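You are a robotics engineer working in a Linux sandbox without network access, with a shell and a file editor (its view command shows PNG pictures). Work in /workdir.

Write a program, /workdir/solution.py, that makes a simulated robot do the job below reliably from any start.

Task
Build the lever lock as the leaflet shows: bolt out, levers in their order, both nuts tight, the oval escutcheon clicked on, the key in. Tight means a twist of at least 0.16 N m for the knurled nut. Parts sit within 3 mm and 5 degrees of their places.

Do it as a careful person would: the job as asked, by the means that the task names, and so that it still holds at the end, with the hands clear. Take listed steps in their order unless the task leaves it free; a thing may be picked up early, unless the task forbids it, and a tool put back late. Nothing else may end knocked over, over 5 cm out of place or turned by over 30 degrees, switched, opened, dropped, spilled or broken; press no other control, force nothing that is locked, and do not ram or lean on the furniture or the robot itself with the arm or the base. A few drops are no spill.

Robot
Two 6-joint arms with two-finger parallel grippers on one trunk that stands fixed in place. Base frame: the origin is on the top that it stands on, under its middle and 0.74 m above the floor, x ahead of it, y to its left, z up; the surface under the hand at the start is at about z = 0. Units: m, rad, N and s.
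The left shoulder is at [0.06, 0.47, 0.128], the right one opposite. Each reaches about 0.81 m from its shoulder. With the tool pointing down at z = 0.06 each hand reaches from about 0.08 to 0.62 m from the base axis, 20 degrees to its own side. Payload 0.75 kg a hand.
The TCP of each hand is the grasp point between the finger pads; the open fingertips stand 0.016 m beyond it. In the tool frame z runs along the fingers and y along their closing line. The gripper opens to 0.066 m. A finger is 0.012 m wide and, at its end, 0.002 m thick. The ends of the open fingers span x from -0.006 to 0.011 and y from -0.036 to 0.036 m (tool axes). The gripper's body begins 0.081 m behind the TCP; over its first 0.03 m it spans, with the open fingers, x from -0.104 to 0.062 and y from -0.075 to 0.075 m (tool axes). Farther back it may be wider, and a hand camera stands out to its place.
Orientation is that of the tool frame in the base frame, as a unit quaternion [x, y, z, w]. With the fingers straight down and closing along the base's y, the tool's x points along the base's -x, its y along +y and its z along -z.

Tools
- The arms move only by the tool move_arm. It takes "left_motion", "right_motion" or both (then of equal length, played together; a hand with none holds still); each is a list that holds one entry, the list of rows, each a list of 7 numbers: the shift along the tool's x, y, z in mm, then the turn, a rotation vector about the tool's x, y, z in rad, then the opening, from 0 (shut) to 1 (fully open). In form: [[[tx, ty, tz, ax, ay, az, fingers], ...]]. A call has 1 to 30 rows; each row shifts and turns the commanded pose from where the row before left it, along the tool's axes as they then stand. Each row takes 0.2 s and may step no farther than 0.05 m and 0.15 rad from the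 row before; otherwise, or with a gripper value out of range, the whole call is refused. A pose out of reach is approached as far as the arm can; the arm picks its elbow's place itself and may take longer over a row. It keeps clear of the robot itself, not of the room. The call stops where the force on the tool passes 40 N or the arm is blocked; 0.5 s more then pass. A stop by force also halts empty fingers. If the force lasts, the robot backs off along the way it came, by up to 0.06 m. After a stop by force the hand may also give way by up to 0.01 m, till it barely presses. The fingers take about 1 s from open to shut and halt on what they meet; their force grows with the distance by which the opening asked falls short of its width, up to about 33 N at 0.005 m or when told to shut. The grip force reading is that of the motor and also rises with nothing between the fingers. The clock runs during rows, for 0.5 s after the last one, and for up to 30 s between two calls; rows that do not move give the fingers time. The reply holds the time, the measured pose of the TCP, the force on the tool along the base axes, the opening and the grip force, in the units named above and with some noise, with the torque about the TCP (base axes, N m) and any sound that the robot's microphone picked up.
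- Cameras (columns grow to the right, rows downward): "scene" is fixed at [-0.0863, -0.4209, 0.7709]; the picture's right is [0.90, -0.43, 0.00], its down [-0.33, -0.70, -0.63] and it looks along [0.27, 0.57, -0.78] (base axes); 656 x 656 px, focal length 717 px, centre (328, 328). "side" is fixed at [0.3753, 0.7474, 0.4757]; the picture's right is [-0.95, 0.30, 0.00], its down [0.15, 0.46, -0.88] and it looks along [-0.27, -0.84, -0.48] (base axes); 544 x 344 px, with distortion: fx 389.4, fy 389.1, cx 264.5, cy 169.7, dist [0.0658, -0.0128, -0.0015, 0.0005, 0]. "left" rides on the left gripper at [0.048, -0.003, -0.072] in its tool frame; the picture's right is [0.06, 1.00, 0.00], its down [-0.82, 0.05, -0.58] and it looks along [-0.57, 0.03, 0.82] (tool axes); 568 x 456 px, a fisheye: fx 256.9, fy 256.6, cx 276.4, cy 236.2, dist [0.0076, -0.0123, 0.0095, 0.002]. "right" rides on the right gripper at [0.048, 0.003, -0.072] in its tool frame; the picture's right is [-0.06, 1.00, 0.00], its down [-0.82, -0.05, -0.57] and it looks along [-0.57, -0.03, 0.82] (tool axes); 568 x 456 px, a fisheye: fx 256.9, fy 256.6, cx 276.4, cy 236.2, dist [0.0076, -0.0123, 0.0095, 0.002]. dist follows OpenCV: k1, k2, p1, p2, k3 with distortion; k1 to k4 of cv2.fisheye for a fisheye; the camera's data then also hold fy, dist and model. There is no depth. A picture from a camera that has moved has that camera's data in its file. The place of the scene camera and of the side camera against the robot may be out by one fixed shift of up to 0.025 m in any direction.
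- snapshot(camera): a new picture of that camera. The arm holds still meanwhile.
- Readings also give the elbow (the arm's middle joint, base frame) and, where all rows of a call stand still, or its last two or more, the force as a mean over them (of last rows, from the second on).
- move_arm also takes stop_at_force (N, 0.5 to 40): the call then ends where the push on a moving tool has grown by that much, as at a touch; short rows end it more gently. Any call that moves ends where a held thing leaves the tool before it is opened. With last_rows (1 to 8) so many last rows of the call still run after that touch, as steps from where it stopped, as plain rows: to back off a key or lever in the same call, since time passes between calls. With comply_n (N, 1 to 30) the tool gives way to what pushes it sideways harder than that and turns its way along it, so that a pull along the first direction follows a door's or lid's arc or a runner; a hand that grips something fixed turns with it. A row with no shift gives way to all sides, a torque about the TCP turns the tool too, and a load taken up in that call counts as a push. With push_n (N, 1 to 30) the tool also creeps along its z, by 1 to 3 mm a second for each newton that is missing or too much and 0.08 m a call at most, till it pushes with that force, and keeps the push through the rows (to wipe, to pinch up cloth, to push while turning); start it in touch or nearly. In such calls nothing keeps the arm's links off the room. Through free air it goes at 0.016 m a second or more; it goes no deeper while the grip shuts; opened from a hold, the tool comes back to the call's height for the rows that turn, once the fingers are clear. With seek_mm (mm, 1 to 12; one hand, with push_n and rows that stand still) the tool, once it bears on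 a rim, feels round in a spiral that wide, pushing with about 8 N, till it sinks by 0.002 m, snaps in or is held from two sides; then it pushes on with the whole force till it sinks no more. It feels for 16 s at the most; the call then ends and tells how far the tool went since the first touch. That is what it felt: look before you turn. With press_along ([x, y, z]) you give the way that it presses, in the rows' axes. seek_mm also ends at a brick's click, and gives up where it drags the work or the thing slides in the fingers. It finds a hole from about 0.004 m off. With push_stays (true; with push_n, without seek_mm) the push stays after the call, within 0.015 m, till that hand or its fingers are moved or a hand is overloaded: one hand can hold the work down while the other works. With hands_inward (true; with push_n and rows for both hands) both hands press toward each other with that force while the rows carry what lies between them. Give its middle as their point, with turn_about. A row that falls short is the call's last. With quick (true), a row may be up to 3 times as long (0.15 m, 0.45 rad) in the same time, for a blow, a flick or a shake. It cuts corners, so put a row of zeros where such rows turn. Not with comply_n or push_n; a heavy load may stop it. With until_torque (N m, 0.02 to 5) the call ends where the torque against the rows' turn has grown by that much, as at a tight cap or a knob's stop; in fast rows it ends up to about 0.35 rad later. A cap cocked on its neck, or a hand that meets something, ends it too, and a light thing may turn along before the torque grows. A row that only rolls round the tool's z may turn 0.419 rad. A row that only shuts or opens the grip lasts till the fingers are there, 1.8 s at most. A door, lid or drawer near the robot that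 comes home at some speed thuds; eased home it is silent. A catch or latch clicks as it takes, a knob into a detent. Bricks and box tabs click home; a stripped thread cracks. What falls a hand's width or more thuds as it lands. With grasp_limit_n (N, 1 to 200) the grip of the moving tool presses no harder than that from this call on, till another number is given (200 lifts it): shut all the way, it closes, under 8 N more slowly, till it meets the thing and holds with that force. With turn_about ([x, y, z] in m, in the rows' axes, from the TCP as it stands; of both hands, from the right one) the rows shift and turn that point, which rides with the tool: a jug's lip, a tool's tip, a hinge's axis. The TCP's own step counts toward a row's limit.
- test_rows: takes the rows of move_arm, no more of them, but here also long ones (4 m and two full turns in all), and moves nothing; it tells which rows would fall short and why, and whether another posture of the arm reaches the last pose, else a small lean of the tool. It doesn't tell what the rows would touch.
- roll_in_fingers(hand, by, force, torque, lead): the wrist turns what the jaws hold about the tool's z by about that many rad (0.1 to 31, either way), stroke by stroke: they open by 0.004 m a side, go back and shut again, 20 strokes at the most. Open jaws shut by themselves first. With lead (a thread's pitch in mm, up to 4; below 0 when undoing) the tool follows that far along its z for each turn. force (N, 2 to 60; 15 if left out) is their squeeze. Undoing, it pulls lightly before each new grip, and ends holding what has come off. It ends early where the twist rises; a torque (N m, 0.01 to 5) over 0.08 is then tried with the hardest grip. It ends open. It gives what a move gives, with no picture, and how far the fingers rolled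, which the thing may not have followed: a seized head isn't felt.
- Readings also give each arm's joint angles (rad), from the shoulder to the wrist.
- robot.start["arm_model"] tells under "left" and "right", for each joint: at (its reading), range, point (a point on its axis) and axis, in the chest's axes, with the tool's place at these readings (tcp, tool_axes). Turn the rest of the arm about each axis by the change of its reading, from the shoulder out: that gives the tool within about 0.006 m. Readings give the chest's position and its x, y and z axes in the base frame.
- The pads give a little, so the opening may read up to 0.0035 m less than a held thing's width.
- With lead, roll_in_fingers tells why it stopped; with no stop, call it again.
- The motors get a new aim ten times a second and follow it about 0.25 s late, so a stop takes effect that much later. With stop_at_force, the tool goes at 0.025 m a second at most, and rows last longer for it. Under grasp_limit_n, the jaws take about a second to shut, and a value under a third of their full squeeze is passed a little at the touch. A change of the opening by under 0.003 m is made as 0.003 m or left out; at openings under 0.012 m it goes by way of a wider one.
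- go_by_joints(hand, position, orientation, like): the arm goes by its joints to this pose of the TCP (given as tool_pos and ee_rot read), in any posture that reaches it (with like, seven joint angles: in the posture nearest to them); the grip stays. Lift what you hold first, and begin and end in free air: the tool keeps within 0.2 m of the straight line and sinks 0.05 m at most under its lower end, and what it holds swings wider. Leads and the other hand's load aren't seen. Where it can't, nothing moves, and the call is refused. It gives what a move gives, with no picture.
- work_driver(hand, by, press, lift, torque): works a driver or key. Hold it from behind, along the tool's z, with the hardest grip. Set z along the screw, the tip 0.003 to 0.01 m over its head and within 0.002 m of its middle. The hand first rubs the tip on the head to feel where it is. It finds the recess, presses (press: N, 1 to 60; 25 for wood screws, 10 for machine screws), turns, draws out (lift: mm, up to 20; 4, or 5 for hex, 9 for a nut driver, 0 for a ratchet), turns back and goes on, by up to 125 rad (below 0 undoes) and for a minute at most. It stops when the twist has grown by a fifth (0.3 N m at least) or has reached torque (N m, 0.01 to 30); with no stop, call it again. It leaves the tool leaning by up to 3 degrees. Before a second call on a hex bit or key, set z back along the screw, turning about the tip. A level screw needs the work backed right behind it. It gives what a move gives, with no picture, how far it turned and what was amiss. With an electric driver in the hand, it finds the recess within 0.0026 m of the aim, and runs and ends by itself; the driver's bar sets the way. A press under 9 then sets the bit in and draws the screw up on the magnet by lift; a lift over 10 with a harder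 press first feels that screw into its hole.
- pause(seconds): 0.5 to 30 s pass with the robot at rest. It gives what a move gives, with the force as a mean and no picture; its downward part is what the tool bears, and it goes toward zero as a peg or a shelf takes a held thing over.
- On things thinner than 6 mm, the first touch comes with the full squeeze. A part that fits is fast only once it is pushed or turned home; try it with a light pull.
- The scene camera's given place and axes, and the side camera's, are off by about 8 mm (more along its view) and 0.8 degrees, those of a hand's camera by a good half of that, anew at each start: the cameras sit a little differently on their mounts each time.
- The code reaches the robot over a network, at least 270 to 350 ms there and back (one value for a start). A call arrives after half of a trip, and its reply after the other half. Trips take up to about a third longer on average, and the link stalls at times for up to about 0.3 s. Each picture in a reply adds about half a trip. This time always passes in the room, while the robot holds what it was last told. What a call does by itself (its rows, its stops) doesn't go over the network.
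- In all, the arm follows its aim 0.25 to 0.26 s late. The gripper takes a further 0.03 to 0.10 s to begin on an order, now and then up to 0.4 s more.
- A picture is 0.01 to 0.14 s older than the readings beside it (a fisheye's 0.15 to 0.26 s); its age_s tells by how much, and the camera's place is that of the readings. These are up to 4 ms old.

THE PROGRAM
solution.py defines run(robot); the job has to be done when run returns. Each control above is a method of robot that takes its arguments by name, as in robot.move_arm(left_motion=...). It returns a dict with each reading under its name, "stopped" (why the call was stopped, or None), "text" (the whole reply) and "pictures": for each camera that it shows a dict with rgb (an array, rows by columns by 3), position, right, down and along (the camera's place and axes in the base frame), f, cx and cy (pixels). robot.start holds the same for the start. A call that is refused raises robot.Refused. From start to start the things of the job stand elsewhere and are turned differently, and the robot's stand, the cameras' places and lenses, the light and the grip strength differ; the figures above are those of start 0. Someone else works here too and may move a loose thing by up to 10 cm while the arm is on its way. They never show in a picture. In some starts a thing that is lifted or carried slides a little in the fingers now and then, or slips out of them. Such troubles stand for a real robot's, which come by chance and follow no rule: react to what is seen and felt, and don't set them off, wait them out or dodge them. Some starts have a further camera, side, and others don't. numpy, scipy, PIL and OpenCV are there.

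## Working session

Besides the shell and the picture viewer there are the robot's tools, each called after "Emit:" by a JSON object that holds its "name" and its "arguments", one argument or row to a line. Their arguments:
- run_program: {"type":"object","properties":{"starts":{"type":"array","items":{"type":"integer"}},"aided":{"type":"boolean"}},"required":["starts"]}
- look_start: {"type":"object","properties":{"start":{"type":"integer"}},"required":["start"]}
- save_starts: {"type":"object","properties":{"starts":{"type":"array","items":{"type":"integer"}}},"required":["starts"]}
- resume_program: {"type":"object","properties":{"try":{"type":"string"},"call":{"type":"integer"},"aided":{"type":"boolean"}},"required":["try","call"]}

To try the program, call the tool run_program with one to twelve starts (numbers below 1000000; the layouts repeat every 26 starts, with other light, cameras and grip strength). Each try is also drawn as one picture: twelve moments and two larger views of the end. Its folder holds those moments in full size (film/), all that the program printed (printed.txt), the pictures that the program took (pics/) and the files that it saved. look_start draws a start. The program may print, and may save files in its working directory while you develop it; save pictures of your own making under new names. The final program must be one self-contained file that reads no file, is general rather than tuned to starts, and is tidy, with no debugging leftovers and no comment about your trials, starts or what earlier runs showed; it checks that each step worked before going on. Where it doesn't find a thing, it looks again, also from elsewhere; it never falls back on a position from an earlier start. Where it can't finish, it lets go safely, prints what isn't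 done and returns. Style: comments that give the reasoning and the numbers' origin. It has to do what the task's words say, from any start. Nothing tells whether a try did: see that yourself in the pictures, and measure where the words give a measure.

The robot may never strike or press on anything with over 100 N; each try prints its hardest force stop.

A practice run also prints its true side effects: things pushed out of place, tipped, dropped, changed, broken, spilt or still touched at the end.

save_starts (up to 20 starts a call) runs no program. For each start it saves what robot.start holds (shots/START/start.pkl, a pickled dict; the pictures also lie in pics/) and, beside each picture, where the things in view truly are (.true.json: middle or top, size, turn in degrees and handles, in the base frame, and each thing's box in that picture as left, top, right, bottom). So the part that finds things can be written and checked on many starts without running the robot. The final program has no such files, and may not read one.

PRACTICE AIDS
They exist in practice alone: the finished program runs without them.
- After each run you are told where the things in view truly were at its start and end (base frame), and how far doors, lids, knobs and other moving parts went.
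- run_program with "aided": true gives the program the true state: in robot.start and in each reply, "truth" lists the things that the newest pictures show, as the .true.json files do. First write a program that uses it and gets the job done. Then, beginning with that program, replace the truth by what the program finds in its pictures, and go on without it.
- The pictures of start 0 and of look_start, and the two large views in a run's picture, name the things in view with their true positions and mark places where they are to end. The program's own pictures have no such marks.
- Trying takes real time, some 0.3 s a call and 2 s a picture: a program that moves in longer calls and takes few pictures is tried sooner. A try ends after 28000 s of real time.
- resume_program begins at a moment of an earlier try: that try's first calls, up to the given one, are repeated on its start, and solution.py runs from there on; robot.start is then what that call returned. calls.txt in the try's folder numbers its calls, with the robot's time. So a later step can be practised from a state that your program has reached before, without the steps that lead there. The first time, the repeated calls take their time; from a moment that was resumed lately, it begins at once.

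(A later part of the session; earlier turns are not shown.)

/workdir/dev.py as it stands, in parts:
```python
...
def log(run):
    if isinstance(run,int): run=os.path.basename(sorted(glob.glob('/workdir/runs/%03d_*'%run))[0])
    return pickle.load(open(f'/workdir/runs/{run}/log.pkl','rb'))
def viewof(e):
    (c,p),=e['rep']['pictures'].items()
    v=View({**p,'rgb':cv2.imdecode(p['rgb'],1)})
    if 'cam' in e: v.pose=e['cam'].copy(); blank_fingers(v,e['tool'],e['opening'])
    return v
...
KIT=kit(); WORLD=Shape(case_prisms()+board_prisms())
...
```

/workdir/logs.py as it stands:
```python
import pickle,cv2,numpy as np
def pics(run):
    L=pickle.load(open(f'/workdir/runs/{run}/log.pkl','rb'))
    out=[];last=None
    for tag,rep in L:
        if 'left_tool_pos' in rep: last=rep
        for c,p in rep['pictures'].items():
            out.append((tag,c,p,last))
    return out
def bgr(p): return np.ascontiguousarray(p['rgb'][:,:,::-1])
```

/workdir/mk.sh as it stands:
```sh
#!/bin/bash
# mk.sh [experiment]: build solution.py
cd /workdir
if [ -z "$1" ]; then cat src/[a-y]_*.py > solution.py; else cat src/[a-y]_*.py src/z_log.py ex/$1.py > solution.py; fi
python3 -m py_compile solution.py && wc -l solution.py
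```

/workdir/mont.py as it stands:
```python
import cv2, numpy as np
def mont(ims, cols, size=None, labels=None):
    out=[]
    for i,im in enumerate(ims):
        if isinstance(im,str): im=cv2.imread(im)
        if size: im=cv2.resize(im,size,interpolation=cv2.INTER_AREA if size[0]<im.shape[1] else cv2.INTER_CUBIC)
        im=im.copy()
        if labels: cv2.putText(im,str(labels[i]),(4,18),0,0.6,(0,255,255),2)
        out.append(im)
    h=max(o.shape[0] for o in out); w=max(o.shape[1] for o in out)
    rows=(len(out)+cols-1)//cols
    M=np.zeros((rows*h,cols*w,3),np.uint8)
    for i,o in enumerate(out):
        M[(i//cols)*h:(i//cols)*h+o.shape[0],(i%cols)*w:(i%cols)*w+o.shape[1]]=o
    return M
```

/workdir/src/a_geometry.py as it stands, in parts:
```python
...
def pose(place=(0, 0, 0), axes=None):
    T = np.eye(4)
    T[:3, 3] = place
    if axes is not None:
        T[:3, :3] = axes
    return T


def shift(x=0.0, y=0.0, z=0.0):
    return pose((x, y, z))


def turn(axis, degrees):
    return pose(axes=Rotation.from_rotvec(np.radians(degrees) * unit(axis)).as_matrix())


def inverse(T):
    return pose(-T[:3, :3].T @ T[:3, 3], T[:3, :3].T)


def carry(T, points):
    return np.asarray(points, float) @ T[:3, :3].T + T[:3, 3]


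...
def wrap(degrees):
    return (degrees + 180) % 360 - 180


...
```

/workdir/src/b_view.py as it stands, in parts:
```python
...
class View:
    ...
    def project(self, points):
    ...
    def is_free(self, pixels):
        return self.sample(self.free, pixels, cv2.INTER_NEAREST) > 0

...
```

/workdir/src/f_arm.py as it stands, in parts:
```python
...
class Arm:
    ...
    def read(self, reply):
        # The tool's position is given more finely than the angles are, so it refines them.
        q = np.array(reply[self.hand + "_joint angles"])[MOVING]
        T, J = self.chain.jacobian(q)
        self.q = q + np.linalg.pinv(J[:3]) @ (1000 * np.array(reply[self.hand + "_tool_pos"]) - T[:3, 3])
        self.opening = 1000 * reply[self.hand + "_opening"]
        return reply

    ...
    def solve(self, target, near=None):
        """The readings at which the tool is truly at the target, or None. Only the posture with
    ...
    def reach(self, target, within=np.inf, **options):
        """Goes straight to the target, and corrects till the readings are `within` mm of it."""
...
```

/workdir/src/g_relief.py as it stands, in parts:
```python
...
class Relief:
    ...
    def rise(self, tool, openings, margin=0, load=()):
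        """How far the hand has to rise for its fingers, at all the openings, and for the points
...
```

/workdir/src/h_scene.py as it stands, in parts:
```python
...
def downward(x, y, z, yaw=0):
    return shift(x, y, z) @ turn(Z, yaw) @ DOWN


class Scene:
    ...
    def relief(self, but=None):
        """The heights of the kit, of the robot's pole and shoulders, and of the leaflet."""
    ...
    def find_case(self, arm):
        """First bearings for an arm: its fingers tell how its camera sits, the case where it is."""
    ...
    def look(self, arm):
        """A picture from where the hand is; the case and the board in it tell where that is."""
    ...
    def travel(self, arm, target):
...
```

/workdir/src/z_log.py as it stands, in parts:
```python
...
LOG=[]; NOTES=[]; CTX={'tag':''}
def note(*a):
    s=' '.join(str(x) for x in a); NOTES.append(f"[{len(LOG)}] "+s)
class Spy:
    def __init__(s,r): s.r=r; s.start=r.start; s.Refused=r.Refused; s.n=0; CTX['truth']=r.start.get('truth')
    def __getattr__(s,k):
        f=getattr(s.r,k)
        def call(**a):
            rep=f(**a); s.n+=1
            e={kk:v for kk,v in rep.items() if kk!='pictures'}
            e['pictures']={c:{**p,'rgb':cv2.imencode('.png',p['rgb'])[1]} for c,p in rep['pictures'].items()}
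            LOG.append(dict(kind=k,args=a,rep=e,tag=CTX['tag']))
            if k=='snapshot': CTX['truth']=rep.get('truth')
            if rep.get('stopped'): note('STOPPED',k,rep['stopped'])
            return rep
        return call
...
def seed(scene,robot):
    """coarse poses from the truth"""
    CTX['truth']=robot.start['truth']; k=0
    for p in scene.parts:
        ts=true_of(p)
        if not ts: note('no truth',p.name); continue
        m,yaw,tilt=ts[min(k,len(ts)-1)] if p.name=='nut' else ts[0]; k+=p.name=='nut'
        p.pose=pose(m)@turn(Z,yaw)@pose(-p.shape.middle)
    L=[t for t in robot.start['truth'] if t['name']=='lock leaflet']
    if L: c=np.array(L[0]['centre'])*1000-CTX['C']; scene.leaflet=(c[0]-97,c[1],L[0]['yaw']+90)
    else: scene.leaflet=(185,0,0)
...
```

View /workdir/v/a.png

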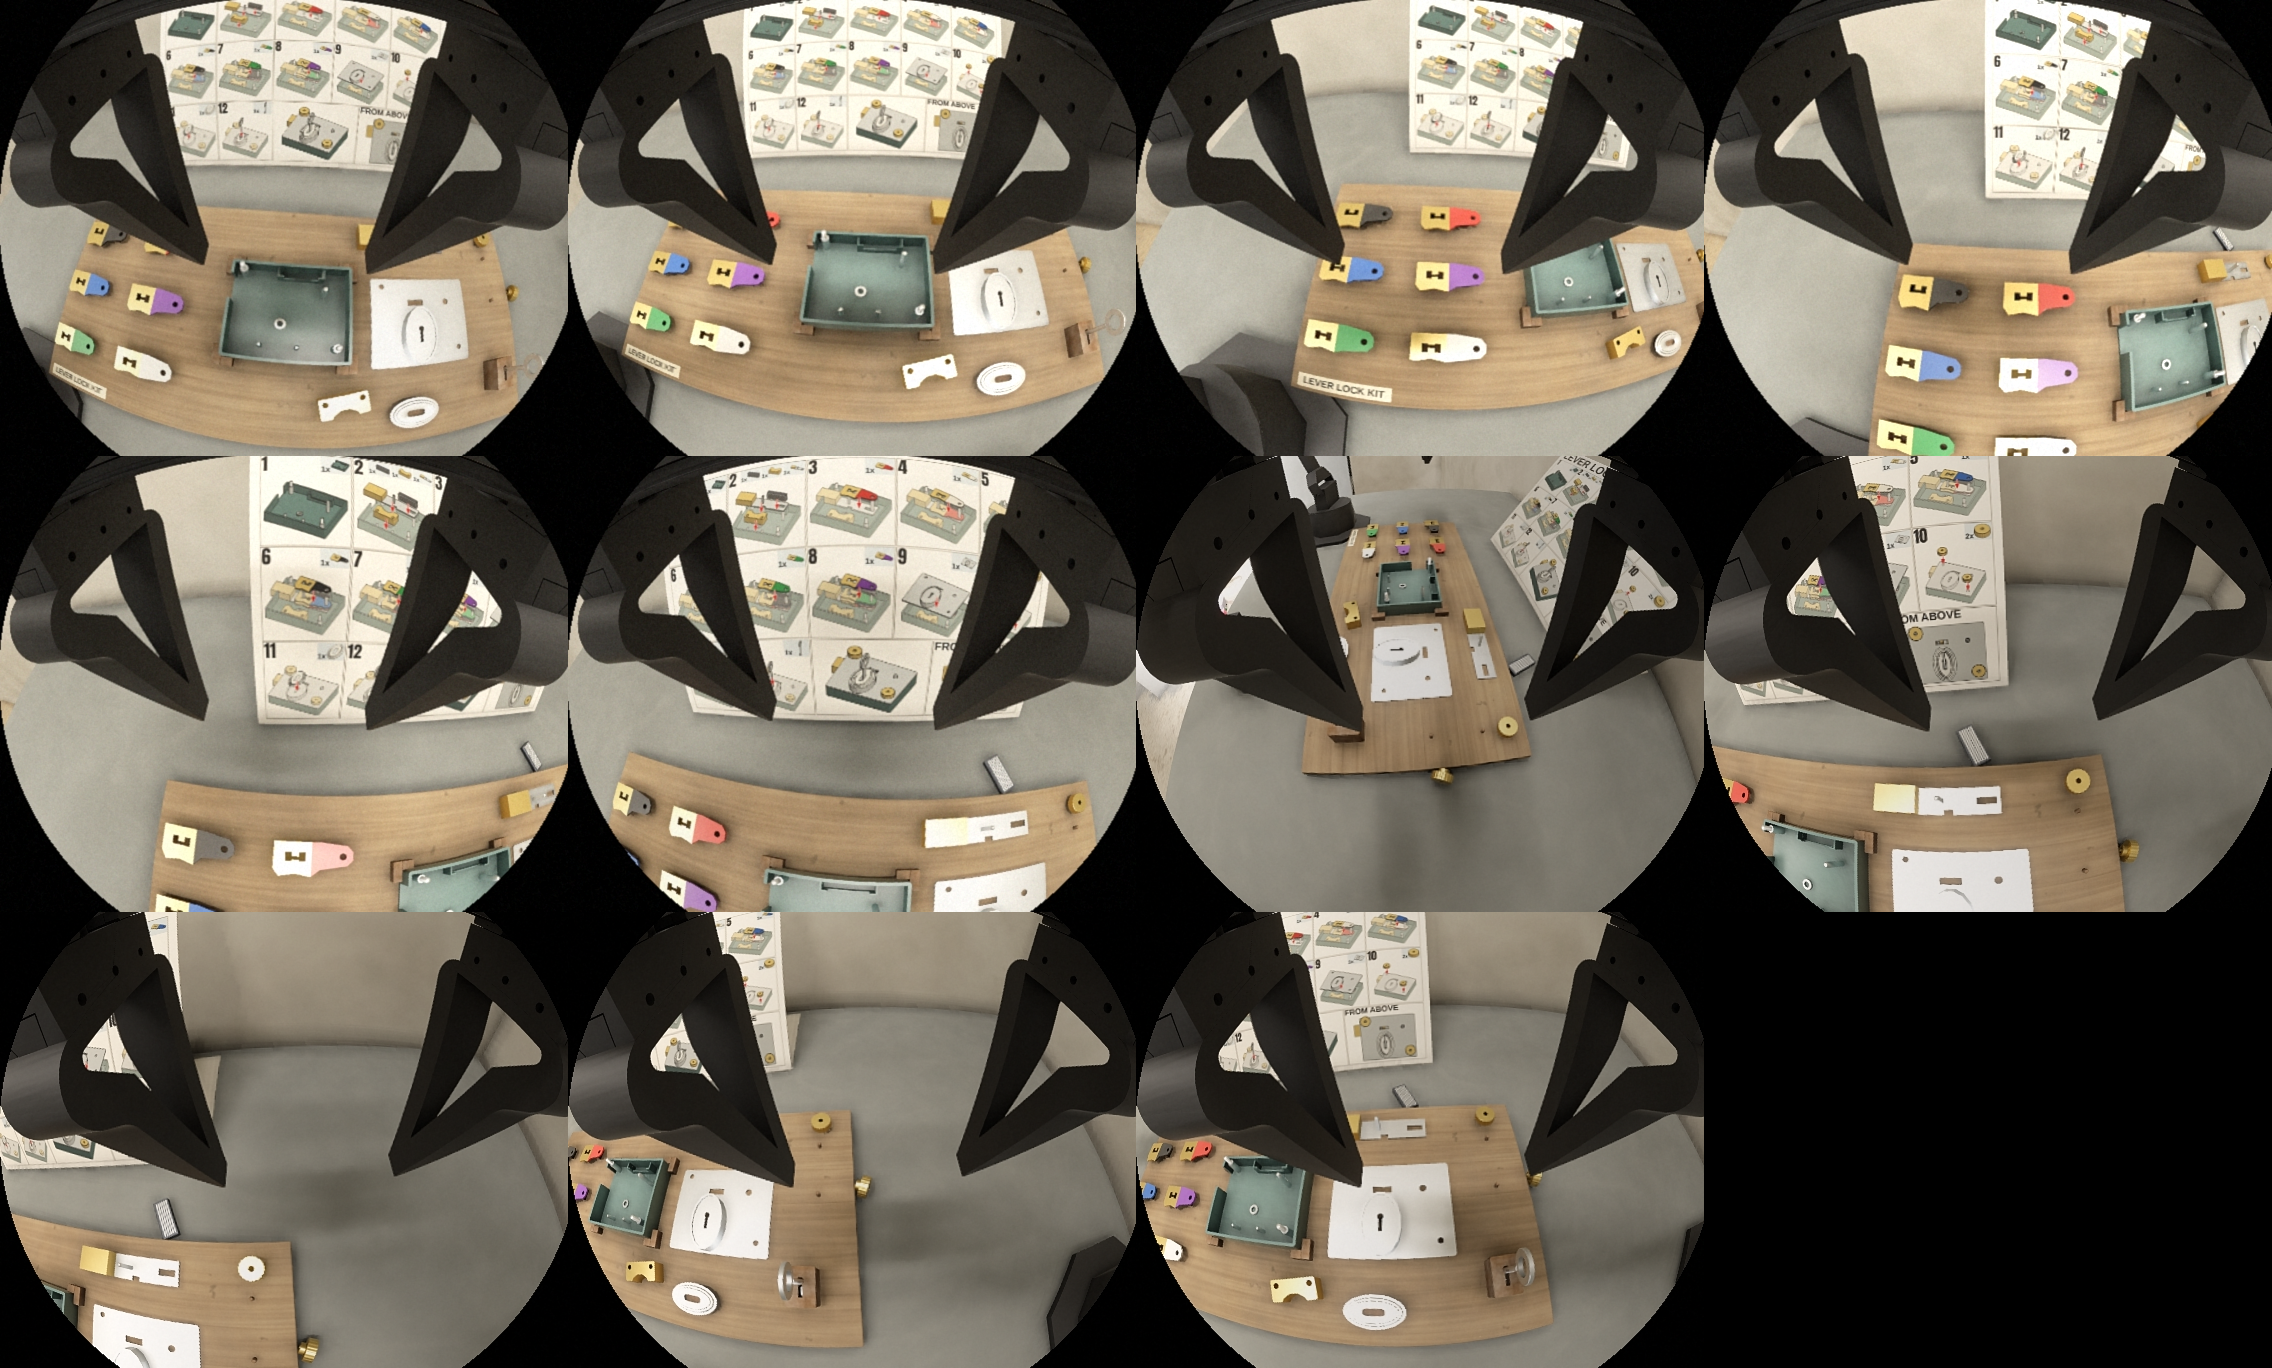

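```bash
cd /workdir && cat >> dev.py <<'EOF'
NAMES={'bolt':'lock bolt','cap':'lock cap','nut':'knurled nut','escutcheon':'oval escutcheon','key':'six-lever key'}
def tname(n): return NAMES.get(n,n.replace(' lever','-tipped lever'))
def truths(L):
    """name -> list of (centre in world, yaw, tilt), first seen in the log"""
    T={}
    for e in L:
        for t in e['rep'].get('truth') or []:
            l=T.setdefault(t['name'],[])
            if (t['name']=='knurled nut' and all(np.linalg.norm(np.array(t['centre'])-u['centre'])>0.01 for u in l)) or not l: l.append(t)
    C=np.r_[np.array(T['lever lock case'][0]['centre'][:2])*1000,12]
    return {n:[(np.array(t['centre'])*1000-C,wrap(t['yaw']+90),t.get('tilt',0)) for t in l] for n,l in T.items()}
def crop_at(v,P,r=30,size=240):
    u=v.project(P); d=np.linalg.norm(P-v.eye); k=r*257/d
    if not v.is_free(u[None])[0]: return None
    M=np.array([[-2*k/size,0,u[0]+k],[0,-2*k/size,u[1]+k]])
    return cv2.warpAffine(v.rgb.astype(np.uint8)[:,:,::-1].copy(),M,(size,size),flags=cv2.INTER_CUBIC|cv2.WARP_INVERSE_MAP)
EOF
cat > t.py <<'EOF'
from dev import *
ims=[];lab=[]
L=log(12)
for i in (5,17,19,31,41,44,61,74):
    v=viewof(L[i]); T=L[i]['parts'][0] if i>5 else L[i]['fits'][0][1]
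    c=crop_at(v,carry(T,KIT[0].shape.middle),32,330)
    if c is not None: ims.append(c); lab.append(f"{i} eye{carry(inverse(T),v.eye).round().astype(int)}")
for s in range(6):
    L=log(f'013_start{s}'); m,yaw,tilt=truths(L)['spring comb'][0]
    V=[(np.linalg.norm(e['cam'][:3,3]-m),i) for i,e in enumerate(L) if 'cam' in e]; k=0
    for d,i in sorted(V):
        v=viewof(L[i]); c=crop_at(v,m,32,330)
        if c is not None and k<2: k+=1; ims.append(c); lab.append(f"s{s} t{tilt} eye{(turn(Z,-yaw)[:3,:3]@(v.eye-m)).round().astype(int)}")
cv2.imwrite('v/a.png',mont(ims,5,labels=lab))
EOF
python3 t.py
```

```text
(no output)
```

View /workdir/v/a.png

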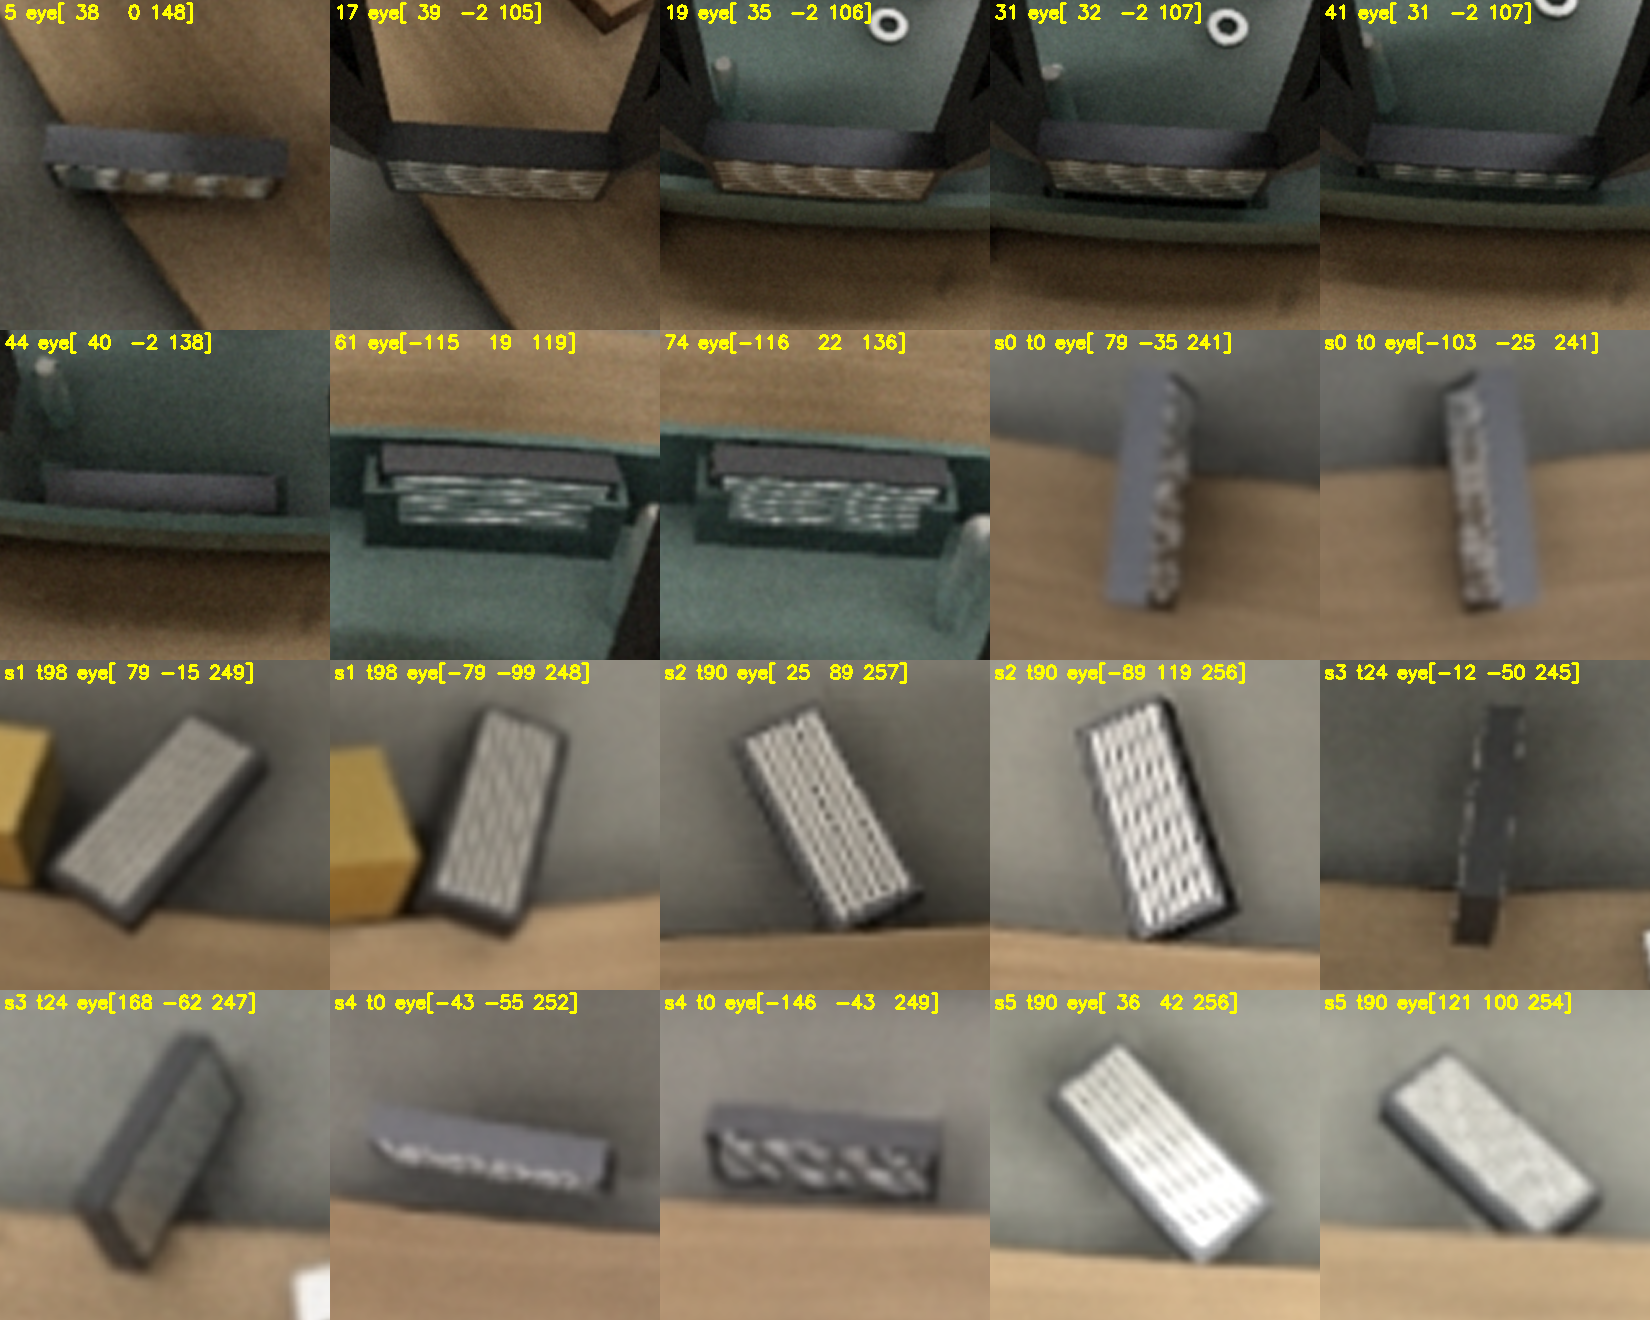

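```bash
cd /workdir && cat > ex/e2.py <<'EOF'
def closeups(scene,arm,sel):
    for p in scene.parts:
        if p.name in ('spring comb','ward block','bolt','nut') and p.pose is not None and sel(p.middle):
            m=p.middle
            for yaw in (0,45,-45,90,-90):
                T=downward(*(m+(0,0,62)),yaw)@shift(-8,0,0)
                if arm.solve(T) is None or scene.relief().rise(T,(66,),9)>-8: continue
                try: scene.travel(arm,T); scene.look(arm); LOG[-1]['close']=scene.parts.index(p); break
                except Trouble as e: note(e)
def work(robot):
    scene=Scene(robot); L,R=scene.left,scene.right
    R.reach(pose(R.state[:3])@downward(320,-430,200,0))
    scene.find_case(L)
    for st in [(-60,170,180,0),(140,170,180,0),(140,-10,180,0)]:
        try: L.reach(downward(*st)); scene.look(L)
        except Trouble as e: note(st,e); print(st,e)
    seed(scene,robot)
    closeups(scene,L,lambda m:m[1]>-90)
    L.reach(shift(z=100)@L.tool)
    L.reach(pose(L.state[:3])@downward(320,430,200,0))
    scene.find_case(R)
    for st in [(110,-195,180,0),(130,-310,180,0),(-40,-250,180,0)]:
        try: R.reach(downward(*st)); scene.look(R)
        except Trouble as e: note(st,e); print(st,e)
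    closeups(scene,R,lambda m:m[1]<=-90)
EOF
python3 - <<'EOF'
import re
s=open('/workdir/src/z_log.py').read()
s=s.replace("if k=='snapshot': CTX['truth']=rep.get('truth')","if k=='snapshot': CTX['truth']=rep.get('truth'); remember(rep)")
s=s.replace("class Spy:","""SEEN={}
def remember(rep):
    for t in rep.get('truth') or []:
        l=SEEN.setdefault(t['name'],[])
        l[:]=[u for u in l if t['name']=='knurled nut' and np.linalg.norm(np.array(u['centre'])-t['centre'])>0.015][-1:]+[t]
class Spy:""")
s=s.replace("CTX['truth']=r.start.get('truth')","CTX['truth']=r.start.get('truth'); remember(r.start)")
s=s.replace("CTX['truth']=robot.start['truth']; k=0","CTX['truth']=[t for l in SEEN.values() for t in l]; k=0")
s=s.replace("L=[t for t in robot.start['truth'] if","L=[t for t in CTX['truth'] if")
open('/workdir/src/z_log.py','w').write(s)
EOF
./mk.sh e2
```

```text
1277 solution.py
```

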